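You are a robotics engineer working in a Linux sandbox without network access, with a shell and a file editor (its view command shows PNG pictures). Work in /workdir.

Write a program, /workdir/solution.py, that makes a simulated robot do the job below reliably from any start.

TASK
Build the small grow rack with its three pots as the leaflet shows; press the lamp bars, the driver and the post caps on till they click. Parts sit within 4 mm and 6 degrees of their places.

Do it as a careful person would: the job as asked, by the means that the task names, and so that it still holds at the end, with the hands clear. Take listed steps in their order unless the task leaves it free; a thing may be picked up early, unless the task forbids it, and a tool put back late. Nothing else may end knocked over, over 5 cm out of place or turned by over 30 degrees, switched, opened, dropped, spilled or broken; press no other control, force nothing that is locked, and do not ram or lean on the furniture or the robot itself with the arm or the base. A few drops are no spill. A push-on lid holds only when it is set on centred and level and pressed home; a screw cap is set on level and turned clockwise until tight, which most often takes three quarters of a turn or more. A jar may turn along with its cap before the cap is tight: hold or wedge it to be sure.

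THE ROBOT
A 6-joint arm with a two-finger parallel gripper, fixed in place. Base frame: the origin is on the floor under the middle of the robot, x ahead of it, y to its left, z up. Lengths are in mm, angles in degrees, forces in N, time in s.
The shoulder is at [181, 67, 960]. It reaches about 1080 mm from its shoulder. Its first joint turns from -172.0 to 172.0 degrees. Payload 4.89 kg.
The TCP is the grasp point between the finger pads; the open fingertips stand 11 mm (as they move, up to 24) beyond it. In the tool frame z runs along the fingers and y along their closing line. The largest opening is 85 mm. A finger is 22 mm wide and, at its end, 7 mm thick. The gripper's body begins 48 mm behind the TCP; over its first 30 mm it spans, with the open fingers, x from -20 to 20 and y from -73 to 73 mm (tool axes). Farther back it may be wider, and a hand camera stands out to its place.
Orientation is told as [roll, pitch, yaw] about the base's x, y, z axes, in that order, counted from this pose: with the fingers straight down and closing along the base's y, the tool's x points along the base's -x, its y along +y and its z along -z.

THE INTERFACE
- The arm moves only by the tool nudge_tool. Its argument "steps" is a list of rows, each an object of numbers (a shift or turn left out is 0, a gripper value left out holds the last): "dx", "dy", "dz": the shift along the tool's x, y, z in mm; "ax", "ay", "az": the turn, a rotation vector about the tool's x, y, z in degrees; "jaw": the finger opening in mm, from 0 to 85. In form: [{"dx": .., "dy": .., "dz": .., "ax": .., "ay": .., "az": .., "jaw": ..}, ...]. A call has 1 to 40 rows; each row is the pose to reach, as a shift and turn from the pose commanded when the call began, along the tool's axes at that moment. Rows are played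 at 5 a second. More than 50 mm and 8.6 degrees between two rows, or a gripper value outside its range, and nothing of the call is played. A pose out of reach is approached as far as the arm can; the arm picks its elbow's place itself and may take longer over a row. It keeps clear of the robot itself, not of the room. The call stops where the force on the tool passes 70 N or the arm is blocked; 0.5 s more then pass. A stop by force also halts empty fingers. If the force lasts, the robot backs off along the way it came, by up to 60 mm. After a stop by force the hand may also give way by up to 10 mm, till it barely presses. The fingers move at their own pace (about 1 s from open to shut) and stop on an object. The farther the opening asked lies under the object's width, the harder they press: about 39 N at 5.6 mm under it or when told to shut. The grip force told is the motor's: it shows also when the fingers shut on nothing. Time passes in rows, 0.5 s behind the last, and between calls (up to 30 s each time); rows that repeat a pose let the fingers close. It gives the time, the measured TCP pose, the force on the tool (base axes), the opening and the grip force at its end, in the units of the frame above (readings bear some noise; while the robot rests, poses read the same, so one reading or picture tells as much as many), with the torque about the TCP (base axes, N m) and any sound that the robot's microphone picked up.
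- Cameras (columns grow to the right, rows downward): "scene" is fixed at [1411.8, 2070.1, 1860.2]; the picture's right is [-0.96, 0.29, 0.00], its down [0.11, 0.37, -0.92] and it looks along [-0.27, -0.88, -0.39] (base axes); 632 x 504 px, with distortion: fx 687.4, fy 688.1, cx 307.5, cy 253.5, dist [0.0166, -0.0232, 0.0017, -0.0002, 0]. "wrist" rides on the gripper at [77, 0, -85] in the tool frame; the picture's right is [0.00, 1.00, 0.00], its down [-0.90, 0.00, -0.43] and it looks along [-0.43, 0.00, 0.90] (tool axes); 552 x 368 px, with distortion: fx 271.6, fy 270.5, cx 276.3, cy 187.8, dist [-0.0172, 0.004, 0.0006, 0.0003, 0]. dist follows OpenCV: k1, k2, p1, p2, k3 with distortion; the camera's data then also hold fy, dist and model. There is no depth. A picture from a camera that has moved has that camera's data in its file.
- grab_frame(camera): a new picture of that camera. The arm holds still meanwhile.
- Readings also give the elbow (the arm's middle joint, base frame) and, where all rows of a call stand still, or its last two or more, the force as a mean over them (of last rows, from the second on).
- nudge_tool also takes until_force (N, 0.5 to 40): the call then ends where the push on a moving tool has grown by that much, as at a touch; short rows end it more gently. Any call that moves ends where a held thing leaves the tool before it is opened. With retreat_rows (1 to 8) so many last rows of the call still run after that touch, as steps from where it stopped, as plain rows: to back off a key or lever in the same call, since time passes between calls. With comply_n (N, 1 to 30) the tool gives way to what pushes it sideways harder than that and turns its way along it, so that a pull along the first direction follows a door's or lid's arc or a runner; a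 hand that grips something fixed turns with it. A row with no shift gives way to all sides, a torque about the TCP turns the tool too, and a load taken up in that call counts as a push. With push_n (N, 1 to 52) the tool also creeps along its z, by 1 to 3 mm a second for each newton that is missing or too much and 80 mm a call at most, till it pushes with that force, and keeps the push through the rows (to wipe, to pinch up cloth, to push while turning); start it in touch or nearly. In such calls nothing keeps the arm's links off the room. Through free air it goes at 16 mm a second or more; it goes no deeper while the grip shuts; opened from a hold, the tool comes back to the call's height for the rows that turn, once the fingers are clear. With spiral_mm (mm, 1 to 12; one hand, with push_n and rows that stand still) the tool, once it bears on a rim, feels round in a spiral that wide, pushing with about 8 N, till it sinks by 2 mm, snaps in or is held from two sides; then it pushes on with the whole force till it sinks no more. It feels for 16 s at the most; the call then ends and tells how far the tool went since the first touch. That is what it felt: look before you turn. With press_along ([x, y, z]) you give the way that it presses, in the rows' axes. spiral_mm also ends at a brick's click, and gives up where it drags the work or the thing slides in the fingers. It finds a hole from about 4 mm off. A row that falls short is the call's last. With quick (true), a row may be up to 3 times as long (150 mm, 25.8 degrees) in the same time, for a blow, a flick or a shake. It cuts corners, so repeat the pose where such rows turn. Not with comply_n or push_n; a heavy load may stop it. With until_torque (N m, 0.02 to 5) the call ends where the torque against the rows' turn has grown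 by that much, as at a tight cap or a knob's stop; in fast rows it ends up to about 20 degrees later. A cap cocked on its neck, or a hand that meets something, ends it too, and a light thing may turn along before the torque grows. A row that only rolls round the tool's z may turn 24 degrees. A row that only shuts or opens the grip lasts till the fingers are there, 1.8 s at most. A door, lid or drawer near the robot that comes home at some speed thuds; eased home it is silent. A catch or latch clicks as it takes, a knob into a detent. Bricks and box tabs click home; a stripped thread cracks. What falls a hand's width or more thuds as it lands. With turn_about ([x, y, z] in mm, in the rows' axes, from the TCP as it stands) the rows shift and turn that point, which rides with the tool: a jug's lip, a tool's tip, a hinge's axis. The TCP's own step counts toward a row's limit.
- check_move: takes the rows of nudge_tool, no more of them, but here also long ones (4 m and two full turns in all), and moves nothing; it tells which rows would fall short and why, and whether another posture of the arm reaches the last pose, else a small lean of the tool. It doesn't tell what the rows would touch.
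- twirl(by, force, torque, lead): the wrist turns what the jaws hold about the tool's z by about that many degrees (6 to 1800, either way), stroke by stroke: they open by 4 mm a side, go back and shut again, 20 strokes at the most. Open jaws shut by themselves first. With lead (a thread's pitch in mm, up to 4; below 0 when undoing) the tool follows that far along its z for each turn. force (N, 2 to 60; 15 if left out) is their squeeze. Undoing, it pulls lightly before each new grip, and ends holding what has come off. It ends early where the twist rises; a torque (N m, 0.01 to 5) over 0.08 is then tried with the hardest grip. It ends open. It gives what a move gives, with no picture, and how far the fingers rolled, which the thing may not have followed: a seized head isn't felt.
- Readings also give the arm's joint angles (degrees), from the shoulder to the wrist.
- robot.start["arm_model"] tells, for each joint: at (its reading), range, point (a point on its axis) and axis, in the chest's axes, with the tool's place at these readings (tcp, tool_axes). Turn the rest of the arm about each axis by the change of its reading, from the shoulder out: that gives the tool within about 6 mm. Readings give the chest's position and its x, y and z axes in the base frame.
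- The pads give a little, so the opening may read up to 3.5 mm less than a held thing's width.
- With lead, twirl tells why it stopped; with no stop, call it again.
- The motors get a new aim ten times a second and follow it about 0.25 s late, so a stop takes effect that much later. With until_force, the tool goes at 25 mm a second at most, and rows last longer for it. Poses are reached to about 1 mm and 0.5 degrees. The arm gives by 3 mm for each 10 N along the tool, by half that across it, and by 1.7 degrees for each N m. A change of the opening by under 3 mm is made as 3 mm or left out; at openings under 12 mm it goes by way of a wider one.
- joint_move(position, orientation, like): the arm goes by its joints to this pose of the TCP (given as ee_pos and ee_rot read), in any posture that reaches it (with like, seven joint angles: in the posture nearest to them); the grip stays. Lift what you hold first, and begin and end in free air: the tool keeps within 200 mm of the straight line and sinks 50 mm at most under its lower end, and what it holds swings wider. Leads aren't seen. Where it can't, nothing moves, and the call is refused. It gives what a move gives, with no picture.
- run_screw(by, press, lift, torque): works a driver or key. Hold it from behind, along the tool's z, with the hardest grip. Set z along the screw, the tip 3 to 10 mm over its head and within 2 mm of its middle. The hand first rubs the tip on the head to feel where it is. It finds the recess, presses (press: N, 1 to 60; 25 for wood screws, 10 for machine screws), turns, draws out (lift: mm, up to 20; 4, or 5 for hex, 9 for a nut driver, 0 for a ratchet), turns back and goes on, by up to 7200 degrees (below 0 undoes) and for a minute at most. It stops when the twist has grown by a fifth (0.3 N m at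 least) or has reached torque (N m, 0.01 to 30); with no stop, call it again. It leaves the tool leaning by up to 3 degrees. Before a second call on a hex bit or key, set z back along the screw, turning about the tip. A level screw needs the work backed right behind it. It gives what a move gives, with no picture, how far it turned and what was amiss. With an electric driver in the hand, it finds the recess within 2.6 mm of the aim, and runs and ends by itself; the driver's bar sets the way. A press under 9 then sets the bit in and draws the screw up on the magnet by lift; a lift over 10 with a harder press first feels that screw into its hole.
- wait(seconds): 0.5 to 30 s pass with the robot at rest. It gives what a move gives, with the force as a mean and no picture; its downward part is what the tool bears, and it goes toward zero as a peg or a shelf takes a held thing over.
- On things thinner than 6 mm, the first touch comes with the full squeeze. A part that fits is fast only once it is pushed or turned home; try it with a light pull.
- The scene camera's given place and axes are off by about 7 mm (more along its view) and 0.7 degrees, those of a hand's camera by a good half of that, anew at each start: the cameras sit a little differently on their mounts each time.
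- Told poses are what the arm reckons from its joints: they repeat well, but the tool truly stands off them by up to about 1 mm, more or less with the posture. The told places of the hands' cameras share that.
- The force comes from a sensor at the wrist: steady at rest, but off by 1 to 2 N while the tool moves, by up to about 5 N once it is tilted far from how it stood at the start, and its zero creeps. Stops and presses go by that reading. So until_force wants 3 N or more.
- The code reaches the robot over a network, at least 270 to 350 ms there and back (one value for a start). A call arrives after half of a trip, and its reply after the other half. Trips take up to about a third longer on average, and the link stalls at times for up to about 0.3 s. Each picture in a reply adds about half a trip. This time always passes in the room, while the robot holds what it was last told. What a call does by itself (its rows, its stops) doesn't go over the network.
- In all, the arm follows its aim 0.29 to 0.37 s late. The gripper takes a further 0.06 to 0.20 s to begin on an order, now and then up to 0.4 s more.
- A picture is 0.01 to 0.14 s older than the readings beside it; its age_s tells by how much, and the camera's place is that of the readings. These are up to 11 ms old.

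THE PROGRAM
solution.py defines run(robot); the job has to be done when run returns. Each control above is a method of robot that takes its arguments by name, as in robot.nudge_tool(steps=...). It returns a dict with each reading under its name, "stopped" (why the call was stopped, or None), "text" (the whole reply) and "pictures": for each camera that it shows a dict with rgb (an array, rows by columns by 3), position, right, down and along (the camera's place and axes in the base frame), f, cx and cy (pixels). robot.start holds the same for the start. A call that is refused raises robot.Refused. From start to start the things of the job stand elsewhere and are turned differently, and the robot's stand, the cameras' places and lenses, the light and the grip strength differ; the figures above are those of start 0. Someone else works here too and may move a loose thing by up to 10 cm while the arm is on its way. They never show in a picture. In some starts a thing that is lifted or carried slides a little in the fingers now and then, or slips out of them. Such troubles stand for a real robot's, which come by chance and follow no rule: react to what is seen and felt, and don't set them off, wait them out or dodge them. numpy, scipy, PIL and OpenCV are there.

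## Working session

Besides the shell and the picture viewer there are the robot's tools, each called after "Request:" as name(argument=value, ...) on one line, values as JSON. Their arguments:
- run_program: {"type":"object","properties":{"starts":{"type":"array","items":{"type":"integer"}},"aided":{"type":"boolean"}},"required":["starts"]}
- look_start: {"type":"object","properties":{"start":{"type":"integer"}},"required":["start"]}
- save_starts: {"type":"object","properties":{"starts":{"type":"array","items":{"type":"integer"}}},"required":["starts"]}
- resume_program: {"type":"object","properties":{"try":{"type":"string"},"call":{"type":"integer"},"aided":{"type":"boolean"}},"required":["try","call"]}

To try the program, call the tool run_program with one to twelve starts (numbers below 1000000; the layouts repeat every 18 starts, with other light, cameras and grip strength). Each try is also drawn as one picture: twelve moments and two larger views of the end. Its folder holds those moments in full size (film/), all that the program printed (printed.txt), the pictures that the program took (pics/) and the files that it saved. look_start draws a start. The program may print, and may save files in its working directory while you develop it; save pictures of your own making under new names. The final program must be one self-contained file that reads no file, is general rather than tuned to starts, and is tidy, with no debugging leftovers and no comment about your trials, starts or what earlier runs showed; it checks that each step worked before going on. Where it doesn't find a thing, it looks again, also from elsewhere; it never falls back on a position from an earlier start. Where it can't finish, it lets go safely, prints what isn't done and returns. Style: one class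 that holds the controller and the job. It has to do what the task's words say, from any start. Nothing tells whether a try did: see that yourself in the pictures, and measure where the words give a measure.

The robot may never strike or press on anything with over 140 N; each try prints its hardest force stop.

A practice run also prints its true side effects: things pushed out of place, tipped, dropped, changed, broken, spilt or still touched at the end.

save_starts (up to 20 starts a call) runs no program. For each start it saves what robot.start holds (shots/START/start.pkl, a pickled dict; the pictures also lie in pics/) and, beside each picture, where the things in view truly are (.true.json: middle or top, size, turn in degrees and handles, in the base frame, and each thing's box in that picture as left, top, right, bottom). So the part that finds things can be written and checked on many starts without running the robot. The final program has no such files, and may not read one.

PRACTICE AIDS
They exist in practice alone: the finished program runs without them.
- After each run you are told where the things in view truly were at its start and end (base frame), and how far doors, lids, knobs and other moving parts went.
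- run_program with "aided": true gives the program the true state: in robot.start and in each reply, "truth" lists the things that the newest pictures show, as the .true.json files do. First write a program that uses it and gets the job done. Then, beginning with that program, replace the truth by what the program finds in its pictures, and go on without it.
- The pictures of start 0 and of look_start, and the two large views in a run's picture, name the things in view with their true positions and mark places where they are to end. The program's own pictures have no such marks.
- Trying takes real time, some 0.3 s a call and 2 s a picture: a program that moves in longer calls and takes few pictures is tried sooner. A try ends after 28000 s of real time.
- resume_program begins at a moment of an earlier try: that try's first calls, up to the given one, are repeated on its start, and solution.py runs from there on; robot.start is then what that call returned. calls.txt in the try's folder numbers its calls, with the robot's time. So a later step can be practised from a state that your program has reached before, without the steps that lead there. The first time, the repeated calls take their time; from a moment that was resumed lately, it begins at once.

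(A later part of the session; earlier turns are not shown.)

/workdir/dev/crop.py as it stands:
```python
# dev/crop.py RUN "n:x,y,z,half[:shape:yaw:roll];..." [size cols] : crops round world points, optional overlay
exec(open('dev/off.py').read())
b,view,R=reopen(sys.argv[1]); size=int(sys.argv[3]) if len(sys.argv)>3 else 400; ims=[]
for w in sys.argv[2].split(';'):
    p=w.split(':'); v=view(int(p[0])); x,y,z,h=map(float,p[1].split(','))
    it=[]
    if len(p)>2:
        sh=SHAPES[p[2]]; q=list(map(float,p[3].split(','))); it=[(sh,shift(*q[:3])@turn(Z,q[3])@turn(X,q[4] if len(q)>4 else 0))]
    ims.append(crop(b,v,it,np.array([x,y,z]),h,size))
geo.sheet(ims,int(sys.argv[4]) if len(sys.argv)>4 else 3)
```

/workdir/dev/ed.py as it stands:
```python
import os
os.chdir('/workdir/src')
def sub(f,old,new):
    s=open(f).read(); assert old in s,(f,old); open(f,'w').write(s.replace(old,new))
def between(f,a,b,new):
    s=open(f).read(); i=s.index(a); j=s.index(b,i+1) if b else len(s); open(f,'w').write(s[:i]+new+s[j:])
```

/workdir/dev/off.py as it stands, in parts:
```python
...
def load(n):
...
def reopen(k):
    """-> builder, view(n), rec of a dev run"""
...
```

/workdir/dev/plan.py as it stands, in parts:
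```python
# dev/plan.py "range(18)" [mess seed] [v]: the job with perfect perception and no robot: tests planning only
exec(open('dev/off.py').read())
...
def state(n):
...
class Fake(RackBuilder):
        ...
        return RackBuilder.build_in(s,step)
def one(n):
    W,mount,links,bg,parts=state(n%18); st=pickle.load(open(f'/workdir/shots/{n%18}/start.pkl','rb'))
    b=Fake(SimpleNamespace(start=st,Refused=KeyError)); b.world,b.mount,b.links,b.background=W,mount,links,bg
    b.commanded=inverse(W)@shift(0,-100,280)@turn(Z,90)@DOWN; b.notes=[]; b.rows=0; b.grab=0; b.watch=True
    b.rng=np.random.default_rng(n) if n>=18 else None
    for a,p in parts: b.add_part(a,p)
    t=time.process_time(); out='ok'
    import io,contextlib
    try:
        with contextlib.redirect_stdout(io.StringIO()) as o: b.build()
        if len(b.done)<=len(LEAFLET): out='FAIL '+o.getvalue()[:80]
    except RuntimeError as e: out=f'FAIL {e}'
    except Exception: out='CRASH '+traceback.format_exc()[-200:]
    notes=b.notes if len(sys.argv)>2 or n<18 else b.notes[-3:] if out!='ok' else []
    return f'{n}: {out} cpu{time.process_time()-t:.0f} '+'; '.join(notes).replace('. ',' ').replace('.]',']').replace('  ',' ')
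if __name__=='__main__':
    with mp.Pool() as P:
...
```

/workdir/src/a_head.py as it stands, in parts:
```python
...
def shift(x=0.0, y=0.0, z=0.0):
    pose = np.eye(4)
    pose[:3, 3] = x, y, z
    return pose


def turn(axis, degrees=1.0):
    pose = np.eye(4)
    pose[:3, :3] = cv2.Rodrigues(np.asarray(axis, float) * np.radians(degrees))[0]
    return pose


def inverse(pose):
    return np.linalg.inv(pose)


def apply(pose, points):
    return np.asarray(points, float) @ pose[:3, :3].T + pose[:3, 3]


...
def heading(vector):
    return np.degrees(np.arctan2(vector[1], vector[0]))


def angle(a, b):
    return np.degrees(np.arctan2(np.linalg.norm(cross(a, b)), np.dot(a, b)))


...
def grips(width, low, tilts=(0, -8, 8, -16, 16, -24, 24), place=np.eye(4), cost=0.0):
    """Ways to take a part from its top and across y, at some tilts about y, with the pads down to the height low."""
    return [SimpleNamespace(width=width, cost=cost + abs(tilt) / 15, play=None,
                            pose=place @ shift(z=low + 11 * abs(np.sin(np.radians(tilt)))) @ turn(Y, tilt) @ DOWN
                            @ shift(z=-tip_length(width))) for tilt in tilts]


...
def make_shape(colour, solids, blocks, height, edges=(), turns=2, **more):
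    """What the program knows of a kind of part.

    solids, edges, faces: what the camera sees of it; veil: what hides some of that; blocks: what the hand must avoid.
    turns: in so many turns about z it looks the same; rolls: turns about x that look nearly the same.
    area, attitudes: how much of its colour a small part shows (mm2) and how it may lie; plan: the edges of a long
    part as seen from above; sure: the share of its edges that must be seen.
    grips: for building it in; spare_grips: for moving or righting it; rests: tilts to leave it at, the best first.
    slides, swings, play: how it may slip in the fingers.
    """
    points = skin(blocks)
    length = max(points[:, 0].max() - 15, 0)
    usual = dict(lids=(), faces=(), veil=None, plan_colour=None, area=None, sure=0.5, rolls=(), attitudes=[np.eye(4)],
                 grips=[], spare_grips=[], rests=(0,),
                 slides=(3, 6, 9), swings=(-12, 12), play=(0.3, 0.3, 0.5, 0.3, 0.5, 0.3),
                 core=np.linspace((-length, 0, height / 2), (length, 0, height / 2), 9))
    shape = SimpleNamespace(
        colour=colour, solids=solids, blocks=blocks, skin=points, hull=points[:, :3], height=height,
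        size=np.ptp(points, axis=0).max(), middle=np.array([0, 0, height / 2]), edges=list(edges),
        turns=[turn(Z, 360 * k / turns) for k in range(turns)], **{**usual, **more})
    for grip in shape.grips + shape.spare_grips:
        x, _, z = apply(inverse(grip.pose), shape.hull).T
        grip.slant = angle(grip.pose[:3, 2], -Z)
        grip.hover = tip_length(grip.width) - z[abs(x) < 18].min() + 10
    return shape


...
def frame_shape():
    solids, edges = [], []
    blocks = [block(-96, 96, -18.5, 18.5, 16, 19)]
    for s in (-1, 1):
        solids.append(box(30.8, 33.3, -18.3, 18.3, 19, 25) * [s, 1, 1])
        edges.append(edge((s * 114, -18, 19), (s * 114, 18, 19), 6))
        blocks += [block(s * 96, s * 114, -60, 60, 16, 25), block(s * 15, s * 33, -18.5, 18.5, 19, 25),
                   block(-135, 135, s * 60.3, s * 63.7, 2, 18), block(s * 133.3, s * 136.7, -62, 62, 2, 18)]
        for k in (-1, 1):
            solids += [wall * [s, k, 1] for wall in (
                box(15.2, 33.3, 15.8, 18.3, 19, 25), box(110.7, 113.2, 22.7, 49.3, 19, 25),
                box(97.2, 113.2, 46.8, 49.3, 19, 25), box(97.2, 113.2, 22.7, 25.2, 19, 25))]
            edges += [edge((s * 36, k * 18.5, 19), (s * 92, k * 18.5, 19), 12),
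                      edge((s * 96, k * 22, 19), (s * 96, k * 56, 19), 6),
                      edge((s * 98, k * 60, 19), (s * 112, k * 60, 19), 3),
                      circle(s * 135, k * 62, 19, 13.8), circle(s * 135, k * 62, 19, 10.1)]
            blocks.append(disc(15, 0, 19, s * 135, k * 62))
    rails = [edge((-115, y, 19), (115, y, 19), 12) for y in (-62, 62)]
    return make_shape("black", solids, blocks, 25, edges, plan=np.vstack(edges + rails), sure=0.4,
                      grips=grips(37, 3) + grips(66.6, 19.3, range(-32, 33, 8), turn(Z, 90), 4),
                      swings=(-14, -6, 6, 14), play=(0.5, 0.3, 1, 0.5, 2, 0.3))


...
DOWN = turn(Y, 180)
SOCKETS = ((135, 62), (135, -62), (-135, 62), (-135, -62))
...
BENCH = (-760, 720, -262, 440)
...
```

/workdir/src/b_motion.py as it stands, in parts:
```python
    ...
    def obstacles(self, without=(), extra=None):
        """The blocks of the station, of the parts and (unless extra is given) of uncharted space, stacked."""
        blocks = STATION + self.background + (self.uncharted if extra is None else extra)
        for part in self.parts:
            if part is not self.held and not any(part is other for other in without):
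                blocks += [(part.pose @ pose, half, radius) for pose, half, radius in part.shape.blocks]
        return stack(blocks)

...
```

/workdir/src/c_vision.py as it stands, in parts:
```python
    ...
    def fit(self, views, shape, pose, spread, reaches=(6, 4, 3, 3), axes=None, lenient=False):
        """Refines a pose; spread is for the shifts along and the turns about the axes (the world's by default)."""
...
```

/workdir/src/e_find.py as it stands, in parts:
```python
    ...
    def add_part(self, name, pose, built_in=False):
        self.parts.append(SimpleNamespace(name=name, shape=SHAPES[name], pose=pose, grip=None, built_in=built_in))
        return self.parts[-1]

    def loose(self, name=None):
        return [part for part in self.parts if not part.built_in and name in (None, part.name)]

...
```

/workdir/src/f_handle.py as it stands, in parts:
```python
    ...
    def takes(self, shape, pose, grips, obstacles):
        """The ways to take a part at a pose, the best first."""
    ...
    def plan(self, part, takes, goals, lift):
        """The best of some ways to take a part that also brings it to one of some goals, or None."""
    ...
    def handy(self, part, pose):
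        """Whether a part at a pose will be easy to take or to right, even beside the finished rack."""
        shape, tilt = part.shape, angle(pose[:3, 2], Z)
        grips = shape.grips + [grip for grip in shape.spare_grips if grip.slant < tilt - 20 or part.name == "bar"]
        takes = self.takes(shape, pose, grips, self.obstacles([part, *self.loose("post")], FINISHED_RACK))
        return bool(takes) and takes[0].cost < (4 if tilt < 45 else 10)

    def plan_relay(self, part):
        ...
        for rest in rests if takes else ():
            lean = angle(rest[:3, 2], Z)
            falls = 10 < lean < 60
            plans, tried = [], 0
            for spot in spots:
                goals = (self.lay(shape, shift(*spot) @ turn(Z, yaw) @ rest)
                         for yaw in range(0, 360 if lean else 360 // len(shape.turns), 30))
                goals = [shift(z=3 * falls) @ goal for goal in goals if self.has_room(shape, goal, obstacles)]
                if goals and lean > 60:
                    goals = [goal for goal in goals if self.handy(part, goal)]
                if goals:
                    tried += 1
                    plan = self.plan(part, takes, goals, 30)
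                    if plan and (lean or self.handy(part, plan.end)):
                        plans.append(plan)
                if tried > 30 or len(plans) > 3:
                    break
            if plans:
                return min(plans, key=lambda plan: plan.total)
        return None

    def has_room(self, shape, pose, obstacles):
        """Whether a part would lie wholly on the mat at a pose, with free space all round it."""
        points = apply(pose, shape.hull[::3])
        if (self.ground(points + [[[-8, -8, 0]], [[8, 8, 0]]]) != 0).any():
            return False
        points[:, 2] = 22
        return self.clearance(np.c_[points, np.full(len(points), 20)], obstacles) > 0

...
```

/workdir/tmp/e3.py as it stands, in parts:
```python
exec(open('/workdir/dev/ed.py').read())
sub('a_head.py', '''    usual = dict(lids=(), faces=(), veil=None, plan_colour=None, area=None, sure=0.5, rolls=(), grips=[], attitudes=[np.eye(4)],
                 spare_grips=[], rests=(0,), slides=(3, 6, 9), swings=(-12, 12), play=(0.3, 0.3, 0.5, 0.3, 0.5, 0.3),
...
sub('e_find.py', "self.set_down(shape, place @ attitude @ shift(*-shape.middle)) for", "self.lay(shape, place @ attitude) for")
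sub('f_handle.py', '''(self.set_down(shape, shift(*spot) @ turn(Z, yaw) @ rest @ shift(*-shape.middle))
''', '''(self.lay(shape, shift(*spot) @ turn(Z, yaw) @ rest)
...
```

```bash
cd /workdir; export OMP_NUM_THREADS=1 OPENBLAS_NUM_THREADS=1; sed -n 70,90p dev/plan.py; cat > tmp/fr.py <<'EOF'
src=open('dev/plan.py').read(); exec(src[:src.index('def one(n)')])
def mk(n):
    W,mount,links,bg,parts=state(n%18); st=pickle.load(open(f'/workdir/shots/{n%18}/start.pkl','rb'))
    b=Fake(SimpleNamespace(start=st,Refused=KeyError)); b.world,b.mount,b.links,b.background=W,mount,links,bg
    b.commanded=inverse(W)@shift(0,-100,280)@turn(Z,90)@DOWN; b.notes=[]; b.rows=0; b.grab=0; b.watch=True; b.rng=None; b.uncharted=[]
    for a,p in parts:
        if a in('frame','bar','cap','driver'): b.add_part(a,p)
    for x,y in SOCKETS: b.add_part('post',shift(x,y,6),True)
    return b
if __name__=='__main__':
  for n in range(18):
    b=mk(n); p=b.loose('frame')[0]; out=[]
    for off in (0,20,40,60):
        G=[g for s in ((1,-1) if off else (1,)) for g in grips(37,3,range(-40,41,8),shift(s*off))]
        for g in G: g.hover=45; g.slant=angle(g.pose[:3,2],-Z)
        pl=b.plan(p,b.takes(p.shape,p.pose,G,b.obstacles([p])),[shift(z=145.5)],60)
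        out.append(f'{off}:'+('-' if not pl else f'{pl.total:.1f}/t{pl.grip.slant:.0f}'))
    print(n,p.pose[:2,3].round(),round(heading(p.pose[:3,0])),apply(b.world,b.links.foot).round(),*out)
EOF
python3 tmp/fr.py
```

```text
    try:
        with contextlib.redirect_stdout(io.StringIO()) as o: b.build()
        if len(b.done)<=len(LEAFLET): out='FAIL '+o.getvalue()[:80]
    except RuntimeError as e: out=f'FAIL {e}'
    except Exception: out='CRASH '+traceback.format_exc()[-200:]
    notes=b.notes if len(sys.argv)>2 or n<18 else b.notes[-3:] if out!='ok' else []
    return f'{n}: {out} cpu{time.process_time()-t:.0f} '+'; '.join(notes).replace('. ',' ').replace('.]',']').replace('  ',' ')
if __name__=='__main__':
    with mp.Pool() as P:
        r=P.map(one,eval(sys.argv[1]),1)
    quiet=[x for x in r if x.split()[1]=='ok' and len(x.split())==3]
    print('\n'.join(x for x in r if x not in quiet)); print(len(quiet),'plain ok')
0 [-407.  -30.] 26 [ 278. -758.  212.] 0:- 20:- 40:- 60:-
1 [-438.  -74.] 126 [ 277. -608.  212.] 0:2.0/t0 20:2.1/t0 40:2.5/t0 60:2.7/t0
2 [-428.  -40.] 127 [ 129. -657.  212.] 0:2.2/t0 20:2.1/t0 40:2.0/t0 60:1.5/t0
3 [-429.  -69.] 148 [ 277. -607.  212.] 0:2.8/t0 20:2.2/t0 40:2.4/t8 60:2.3/t8
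4 [-437.  -62.] 89 [ 229. -757.  212.] 0:4.6/t16 20:4.6/t16 40:3.1/t8 60:3.1/t8
5 [-391.  -77.] 2 [ 276. -607.  212.] 0:3.6/t0 20:3.6/t0 40:3.2/t0 60:1.3/t0
6 [-423.  -89.] 61 [ 127. -608.  212.] 0:2.3/t0 20:2.0/t0 40:2.0/t0 60:1.9/t0
7 [-416.  -72.] 106 [ 177. -708.  212.] 0:2.1/t0 20:1.9/t0 40:1.7/t0 60:2.4/t0
8 [-335.  -48.] 96 [ 227. -657.  212.] 0:3.0/t0 20:2.9/t0 40:2.8/t0 60:2.7/t0
9 [-396.  -88.] 69 [ 278. -758.  212.] 0:6.7/t24 20:6.6/t24 40:5.0/t16 60:4.8/t16
10 [-407.  -22.] 162 [ 278. -707.  212.] 0:5.6/t16 20:- 40:4.3/t8 60:4.4/t8
11 [-426.  -49.] 17 [ 277. -758.  212.] 0:- 20:- 40:- 60:-
12 [-403.  -92.] 112 [ 327. -558.  212.] 0:2.7/t0 20:2.6/t0 40:2.4/t0 60:2.6/t0
13 [-386.  -21.] 103 [ 178. -657.  212.] 0:3.1/t0 20:3.0/t0 40:3.0/t0 60:3.0/t0
14 [-430.  -88.] 6 [ 228. -657.  212.] 0:3.1/t0 20:1.9/t0 40:0.9/t0 60:2.5/t8
15 [-388.  -61.] 117 [ 177. -658.  212.] 0:3.0/t0 20:2.8/t0 40:2.7/t0 60:2.5/t0
16 [-401.   24.] 93 [ 177. -607.  212.] 0:4.7/t8 20:4.0/t0 40:3.7/t0 60:3.4/t0
17 [-345.  -50.] 90 [ 178. -657.  212.] 0:2.8/t0 20:2.8/t0 40:2.8/t0 60:2.7/t0
```

```bash
cd /workdir; awk '/===== shiso/{n=1} /===== post/{n=0} n' runs/033_start66/log.txt | grep -v -E "pic$|candidates|ORIENT|GRIP" | awk '/PLAN/{p=1} /CHECK/{print; p=0} p' | cut -c1-170 | sed -n '1p;6,11p;13,14p;19,24p;26p'; cat > dev/truth.py <<'EOF'
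# python3 dev/truth.py RUN.. : end errors in the rack frame from the true end places
import sys,glob,os,json
for r in sys.argv[1:]:
    for d in sorted(glob.glob(f'/workdir/runs/{r}_*')): print(d, os.listdir(d)); break
EOF
python3 dev/truth.py 033
```

```text
PLAN 0.46 [-0.0 0.0 42.4|180.0 0.0 180.0] [273.3 -191.0 -0.4|0.0 0.0 89.1] [-0.1 -1.1 28.0|0.0 -0.0 0.2] 68 68
  #94 t217.3 n2  [273.1 -190.8 41.9|0.1 -0.1 88.9] w 51.6 g 33.6 F [0.1 0.3 0.4]
  #95 t219.2 n4  [273.0 -191.1 61.8|0.1 -0.1 88.9] w 51.6 g 33.6 F [-0.3  0.1 -0.7]
  #97 t224.7 n19  [-0.3 -1.4 115.1|0.2 0.2 0.1] w 51.6 g 33.1 F [-0.1  0.4  0.1]
  #99 t226.9 n3  [-0.0 -1.6 95.8|0.1 0.2 0.1] w 51.6 g 33.4 F [-0.4  0.3 -0.4]
  #100 t232.2 n22 {'until_force': 6} [-0.6 -0.5 69.9|0.1 0.1 0.1] w 51.6 g 33.4 F [-0.2  0.6  1.3] stopped in row 22: FORCE; 
DOWN shiso pot [-0.5 0.7 -0.3|0.1 -0.1 -0.0]
  #102 t236.7 n8  [-0.3 -1.3 123.3|0.1 0.2 0.1] w 68.0 g 0.1 F [-0.1  0.4 -0.4]
  #103 t239.1 n7  [-12.8 -10.1 144.7|-0.3 -4.5 35.1] w 68.0 g 0.1 F [ 0.1  0.1 -0.5]
PLAN 0.47 [-0.0 0.0 42.4|180.0 0.0 180.0] [284.9 -45.9 -0.5|-0.0 0.0 92.9] [73.9 -0.9 28.0|0.0 -0.0 0.2] 68 68
  #114 t262.3 n2  [273.4 -13.8 101.4|0.2 25.6 110.1] w 68.0 g 0.1 F [0.  1.3 0.6]
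  #115 t264.8 n7  [285.0 -45.7 95.9|-0.2 0.1 93.0] w 68.0 g 0.0 F [-0.4  0.4  0. ]
HOVER radish pot [284.9 -45.9 -0.5|-0.0 0.0 92.9] [285.0 -45.9 -0.4|-0.0 -0.0 93.0] 0.87
  #117 t269.1 n14 {'until_force': 6} [284.9 -45.2 41.4|-0.2 0.2 93.0] w 68.0 g 0.2 F [0.1 0.4 0.3]
  #118 t271.9 n2  [284.8 -45.2 41.6|-0.2 0.2 93.0] w 51.6 g 33.3 F [-0.4  0.2  0.5]
  #121 t278.6 n16  [74.6 -0.6 115.0|0.2 0.7 0.2] w 51.6 g 33.9 F [ 0.2  0.1 -0.5]
/workdir/runs/033_start55 ['log.txt', 'film', 'calls.txt', 'solution.py', 'rec.pkl', 'printed.txt', 'pics', 'film.png']
```

```bash
cd /workdir; export OMP_NUM_THREADS=1 OPENBLAS_NUM_THREADS=1; grep -n -A16 "def reopen" dev/off.py; for s in 033_start66 033_start62 032_start48; do grep -E "^BASE" runs/$s/log.txt | head -4 | cut -c1-60 | tr '\n' ' '; echo; done; grep -E "^DOWN post" runs/033_start66/log.txt runs/032_start48/log.txt | cut -c1-90;  grep -E "^CHECK (tray|kale|shiso|radish)" runs/032_start48/log.txt | cut -c1-120
```

```text
55:def reopen(k):
56-    """-> builder, view(n), rec of a dev run"""
57-    d=run_dir(k); R=pickle.load(open(d+'/rec.pkl','rb')); st=pickle.load(open('/workdir/shots/0/start.pkl','rb'))
58-    b=RackBuilder(SimpleNamespace(start=st)); b.mount=R['mount']; b.links=R['links']; b.world=R['world']; b.finger_margin=7
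59-    b.background=R['background']; b.uncharted=[]; cache={}
60-    def view(n,state=False):
61-        op,W,b.mount_error,b.gain,parts,held=R['views'][n]; b.world=W
62-        b.parts=[SimpleNamespace(name=a,shape=SHAPES[a],pose=p,built_in=c,grip=None) for a,p,c in parts]
63-        if n not in cache:
64-            f=sorted(glob.glob(d+'/pics/*_wrist.json'),key=lambda f:int(f.split('/')[-1].split('_')[0]))[1+sorted(R['views']).index(n)]
65-            p=json.load(open(f)); p['rgb']=cv2.imread(f[:-4]+'png')[:,:,::-1].copy()
66-            cache[n]=b.make_view(p,op); cache[n].n=n; cache[n].held=held
67-        return cache[n]
68-    return b,view,R
BASE [0.0 0.0 0.0|0.0 -0.0 -0.0] 0.97 BASE [-0.1 0.3 -0.0|0.0 -0.0 0.0] 0.96 BASE [-0.1 0.1 0.0|0.0 -0.0 -0.0] 0.93 BASE [-0.0 -0.3 0.0|0.0 -0.0 -0.0] 0.95 
BASE [0.1 0.1 0.0|0.0 -0.0 -0.0] 0.95 BASE [-0.4 0.1 -0.0|0.0 -0.0 0.0] 0.92 BASE [-0.3 -0.0 -0.0|0.0 -0.0 -0.0] 0.95 BASE [0.1 -0.2 -0.0|0.0 -0.0 -0.1] 0.94 
BASE [0.1 -0.1 0.0|0.0 0.0 -0.0] 0.94 BASE [-0.3 -0.9 -0.0|0.0 0.0 0.0] 0.93 BASE [0.2 0.0 0.0|0.0 0.0 -0.0] 0.94 BASE [0.2 0.7 0.0|0.0 0.0 -0.0] 0.94 
runs/033_start66/log.txt:DOWN post [-0.0 0.3 0.1|-0.0 0.0 -0.3]
runs/033_start66/log.txt:DOWN post [0.4 0.7 0.2|0.0 -0.2 -0.1]
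runs/033_start66/log.txt:DOWN post [-0.2 -0.4 -0.1|-0.1 0.1 -0.2]
runs/033_start66/log.txt:DOWN post [0.3 0.3 0.1|-0.0 -0.1 0.3]
runs/032_start48/log.txt:DOWN post [0.9 -0.0 -1.3|-0.1 -0.1 0.0]
runs/032_start48/log.txt:DOWN post [0.6 -0.4 -1.2|-0.0 -0.1 -0.4]
runs/032_start48/log.txt:DOWN post [0.5 0.5 -1.3|0.1 -0.2 0.2]
runs/032_start48/log.txt:DOWN post [1.3 -0.8 -1.4|-0.2 -0.3 -0.1]
CHECK tray [0.0 0.0 24.0|0.0 0.0 180.0] [-1.1 0.3 24.2|-0.0 -0.0 -180.0] 0.92 [-1.2 1.2 22.7|-2.7 -0.1 -180.0] 0.93
CHECK kale pot [-75.1 0.3 28.2|0.0 -0.0 90.0] [-74.9 -0.3 26.6|0.0 -0.0 90.1] 0.6 [-74.9 2.9 26.4|0.0 -3.8 90.1] 0.68
CHECK shiso pot [-1.1 0.3 28.2|0.0 0.0 0.0] [-1.6 0.3 26.8|0.0 0.0 -0.1] 0.6 [-3.2 3.1 26.7|3.5 1.9 0.1] 0.72
CHECK radish pot [72.9 0.3 28.2|0.0 0.0 0.0] [71.4 -0.0 27.2|0.0 0.0 -0.2] 0.59 [71.5 3.1 27.1|3.9 -0.0 -0.1] 0.69
```

```bash
cd /workdir; export OMP_NUM_THREADS=1 OPENBLAS_NUM_THREADS=1; cat > tmp/pp.py <<'EOF'
exec(open('dev/off.py').read())
for run in sys.argv[1:]:
    b,view,R=reopen(run)
    chk=[f for f in R['fits'] if f[2]=='base' and len(f[1])==2]
    for f in chk[3:4]+chk[4:8:1]+chk[-1:]:
        vs=[view(n) for n in f[1]]; out=[]
        for p in b.parts:
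            if p.built_in and p.name in('tray','kale pot','shiso pot','radish pot'):
                q,m=b.fit(vs,p.shape,p.pose,(4,4,0.3,0.05,0.05,1)); out.append(f'{p.name[:4]} {q[0,3]:.1f},{q[1,3]:.1f} ({m:.2f})')
        print(run,f[1],*out)
EOF
python3 tmp/pp.py 033_start66 032_start48
```

```text
033_start66 [129, 131] tray 0.8,-1.4 (0.90) kale -71.7,-1.9 (0.55) shis 1.9,-1.7 (0.73)
033_start66 [150, 152] tray 2.6,0.5 (0.65) kale -71.1,-1.0 (0.91) shis 2.3,-1.4 (0.89) radi 74.7,-0.9 (0.65)
033_start66 [171, 173] tray 2.2,-0.6 (0.64) kale -71.7,-0.8 (0.69) shis 2.1,-1.3 (0.77) radi 74.3,-0.4 (0.71)
033_start66 [192, 194] tray 1.6,0.9 (0.63) kale -70.5,-0.9 (0.65) shis 4.1,-1.1 (0.88) radi 74.5,-0.2 (0.85)
033_start66 [213, 215] tray 1.7,0.8 (0.74) kale -71.0,-0.3 (0.72) shis 2.7,-0.5 (0.78) radi 74.8,0.1 (0.73)
033_start66 [333, 335] tray -0.2,2.3 (0.93) kale -71.2,-0.9 (0.88) shis 2.5,-1.0 (0.73) radi 74.5,-0.3 (0.66)
032_start48 [129, 131] tray -1.2,0.9 (0.91) kale -75.4,1.2 (0.56) shis -2.4,0.8 (0.75)
032_start48 [150, 152] tray -2.2,2.2 (0.68) kale -76.0,1.8 (0.96) shis -3.8,1.3 (0.90) radi 70.2,0.3 (0.68)
032_start48 [171, 173] tray -1.3,2.5 (0.75) kale -76.7,2.7 (0.79) shis -1.7,1.7 (0.79) radi 71.6,0.9 (0.76)
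032_start48 [192, 194] tray -3.3,-0.4 (0.59) kale -75.1,-1.2 (0.68) shis -2.0,-1.4 (0.90) radi 70.9,-2.5 (0.83)
032_start48 [213, 215] tray -1.8,-0.2 (0.71) kale -73.7,-0.7 (0.73) shis -0.8,-1.4 (0.78) radi 72.3,-1.9 (0.73)
032_start48 [338, 340] tray -0.1,3.1 (0.94) kale -75.2,0.6 (0.85) shis -1.8,-0.1 (0.71) radi 71.3,-0.9 (0.66)
```

```bash
cd /workdir; export OMP_NUM_THREADS=1 OPENBLAS_NUM_THREADS=1; cat > tmp/pp.py <<'EOF'
exec(open('dev/off.py').read())
for run in sys.argv[1:]:
    b,view,R=reopen(run)
    chk=[f for f in R['fits'] if f[2]=='base' and len(f[1])==2]
    for k,f in enumerate(chk[0:5]):
        vs=[view(n) for n in f[1]]; out=[]
        for p in b.parts:
            if p.name in ('tray','kale pot','shiso pot','radish pot')[:k+1]:
                q,m=b.fit(vs,p.shape,p.pose,(4,4,1.0,0.05,0.05,1)); out.append(f'{p.name[:4]} {q[0,3]:.1f},{q[1,3]:.1f},{q[2,3]:.1f} ({m:.2f})')
        print(run,f[1],*out)
EOF
python3 tmp/pp.py 033_start66 033_start62; grep -E "#12[1-8] " runs/033_start66/log.txt | grep -v pic | cut -c1-150; python3 dev/crop.py 033_start66 "129:0,0,40,130;150:0,0,40,130" 600 2
```

```text
033_start66 [57, 59] tray -0.1,-1.1,23.9 (0.91)
033_start66 [81, 83] tray -1.2,-0.7,23.9 (0.95) kale -73.3,-0.5,27.2 (0.59)
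033_start66 [105, 107] tray -1.4,-1.0,24.4 (0.94) kale -74.2,-0.9,27.2 (0.66) shis 0.1,-1.1,26.9 (0.59)
033_start66 [129, 131] tray 0.8,-1.4,24.0 (0.92) kale -71.7,-1.9,27.1 (0.55) shis 1.9,-1.7,27.2 (0.73) radi 74.6,-0.8,27.4 (0.58)
033_start66 [150, 152] tray 0.4,0.5,21.0 (0.62) kale -70.9,-1.1,26.8 (0.95) shis 2.2,-1.4,26.8 (0.89) radi 74.7,-0.9,27.0 (0.65)
033_start62 [57, 59] tray 0.4,-1.4,22.9 (0.95)
033_start62 [81, 83] tray 0.4,-1.2,22.8 (0.91) kale -73.5,-0.4,27.9 (0.59)
033_start62 [105, 107] tray -0.1,-1.4,23.4 (0.82) kale -73.9,-0.6,28.0 (0.69) shis 0.9,-0.8,28.2 (0.61)
033_start62 [129, 131] tray 0.6,-1.2,22.5 (0.91) kale -72.2,-0.8,27.7 (0.61) shis 2.2,-0.8,28.0 (0.77) radi 74.6,-0.2,28.4 (0.60)
033_start62 [150, 152] tray 0.1,-0.7,21.2 (0.57) kale -73.0,-1.0,27.7 (0.85) shis 2.0,-1.1,27.4 (0.77) radi 74.8,-0.3,28.0 (0.58)
  #121 t278.6 n16  [74.6 -0.6 115.0|0.2 0.7 0.2] w 51.6 g 33.9 F [ 0.2  0.1 -0.5]
  #123 t280.7 n3  [74.4 -0.3 96.4|0.1 0.6 0.3] w 51.6 g 33.0 F [-0.4  0.2 -0.4]
  #124 t286.0 n22 {'until_force': 6} [74.4 -0.1 69.7|0.1 0.2 0.3] w 51.6 g 32.9 F [-0.6  0.1  1.3] stopped in row 22: FORCE; 
  #125 t288.0 n2  [74.4 -0.1 69.7|0.1 0.2 0.3] w 68.0 g 0.0 F [-0.1  0.   0.4]
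  #126 t290.6 n8  [74.6 -0.8 124.0|0.1 0.2 0.3] w 68.0 g 0.0 F [-0.5  0.4  0. ]
  #127 t293.1 n7  [60.7 -10.0 143.6|0.1 -4.5 34.6] w 68.0 g 0.1 F [ 0.1  0.2 -0.2]
  #128 t295.0 n2  [60.7 -10.0 143.6|0.2 -4.5 34.5] w 85.2 g 0.0 F [0.  0.1 0. ]
```

View /workdir/tmp/a.png

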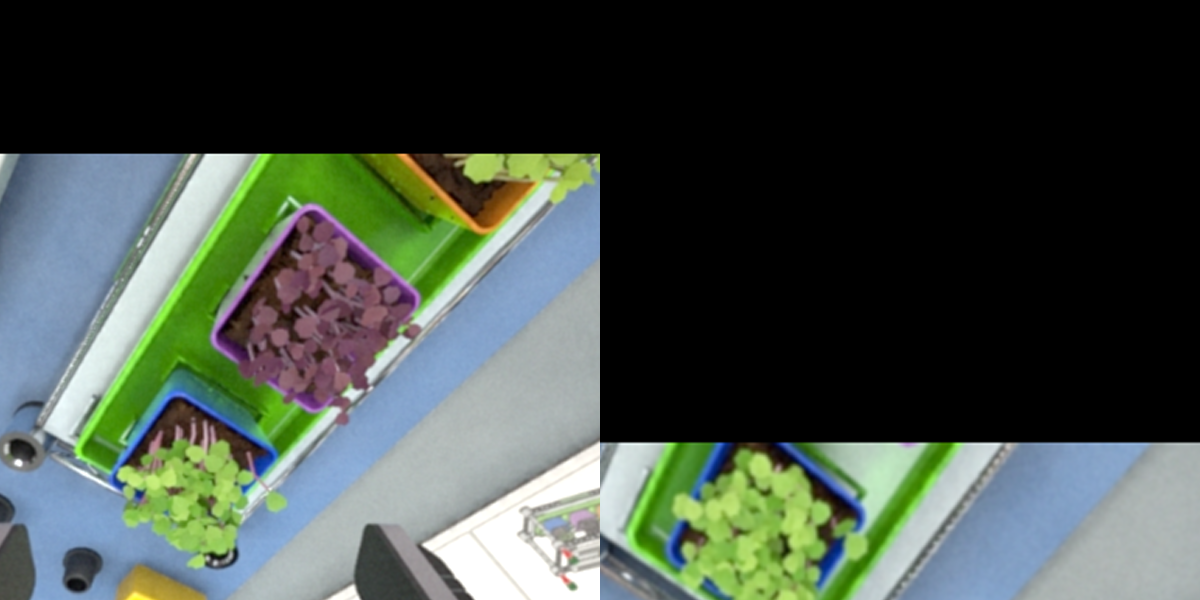

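```bash
cd /workdir; export OMP_NUM_THREADS=1 OPENBLAS_NUM_THREADS=1; cat > tmp/e4.py <<'EOF'
exec(open('/workdir/dev/ed.py').read())
sub('a_head.py', "grips=grips(37, 3) + grips(66.6, 19.3, range(-32, 33, 8), turn(Z, 90), 4),", "grips=grips(37, 3), spare_grips=grips(66.6, 19.3, range(-32, 33, 8), turn(Z, 90)), bridges=True,")
sub('a_head.py', "grips=[], spare_grips=[], rests=(0,),\n", "grips=[], spare_grips=[], rests=(0,), bridges=False,\n")
sub('a_head.py', "    slides, swings, play: how it may slip in the fingers.\n", "    bridges: whether it stands steady across the mat's edge; slides, swings, play: how it may slip in the fingers.\n")
between('f_handle.py', "                if goals and lean > 60:", "                if tried > 30", '''                goals = [goal for goal in goals if falls or self.handy(part, goal)]
                if goals:
                    tried += 1
                    plans += filter(None, [self.plan(part, takes, goals, 30)])
''')
sub('f_handle.py', '''        """Whether a part would lie wholly on the mat at a pose, with free space all round it."""
        points = apply(pose, shape.hull[::3])
        if (self.ground(points + [[[-8, -8, 0]], [[8, 8, 0]]]) != 0).any():
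''', '''        """Whether a part would lie steady at a pose, with free space all round it."""
        points = apply(pose, shape.hull[::3])
        ground = self.ground(points + [[[-8, -8, 0]], [[8, 8, 0]]])
        if ground.max() != 0 or ground.min() < 0 and not shape.bridges or points[:, 1].min() < BENCH[2] + 20:
''')
EOF
python3 tmp/e4.py; dev/build.sh; python3 dev/plan.py "range(18)" | cut -c1-330
```

```text
0: ok cpu37 relay cap [-134 127]->[-168 -161] t90; relay frame [-407 -30]->[-370 -40] t0; cap:c10/35/55; relay cap [-168 -161]->[-160 -160] t0
1: ok cpu16 survey5
2: ok cpu20 relay bar [ -34 -249]->[-250 -195] t40
5: ok cpu24 relay bar [ 86 -248]->[ 256 -103] t40
6: ok cpu22 relay bar [ -69 -239]->[-285 -100] t40
7: ok cpu21 cap:c10/34/55; relay cap [ 23 -231]->[ 20 -190] t0
8: ok cpu23 relay cap [157 109]->[260 -10] t0
9: ok cpu18 frame:c7/24/24
10: ok cpu21 cap:c10/36/55; relay cap [-135 -225]->[-100 -190] t0
11: ok cpu21 relay cap [-179  1]->[-160 -160] t0; relay frame [-426 -49]->[-400 -130] t0
14: ok cpu65 cap:c12/35/55; relay cap [-50 145]->[ 140 -122] t90; cap:c10/35/55; relay cap [ 140 -121]->[ 170 -100] t0; relay cap [ 223 -225]->[ 230 -182] t89; cap:c16/37/55; relay cap [ 230 -182]->[ 230 -190] t0
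15: ok cpu23 cap:c9/44/45; relay cap [-124 -235]->[-160 -190] t0
6 plain ok
```

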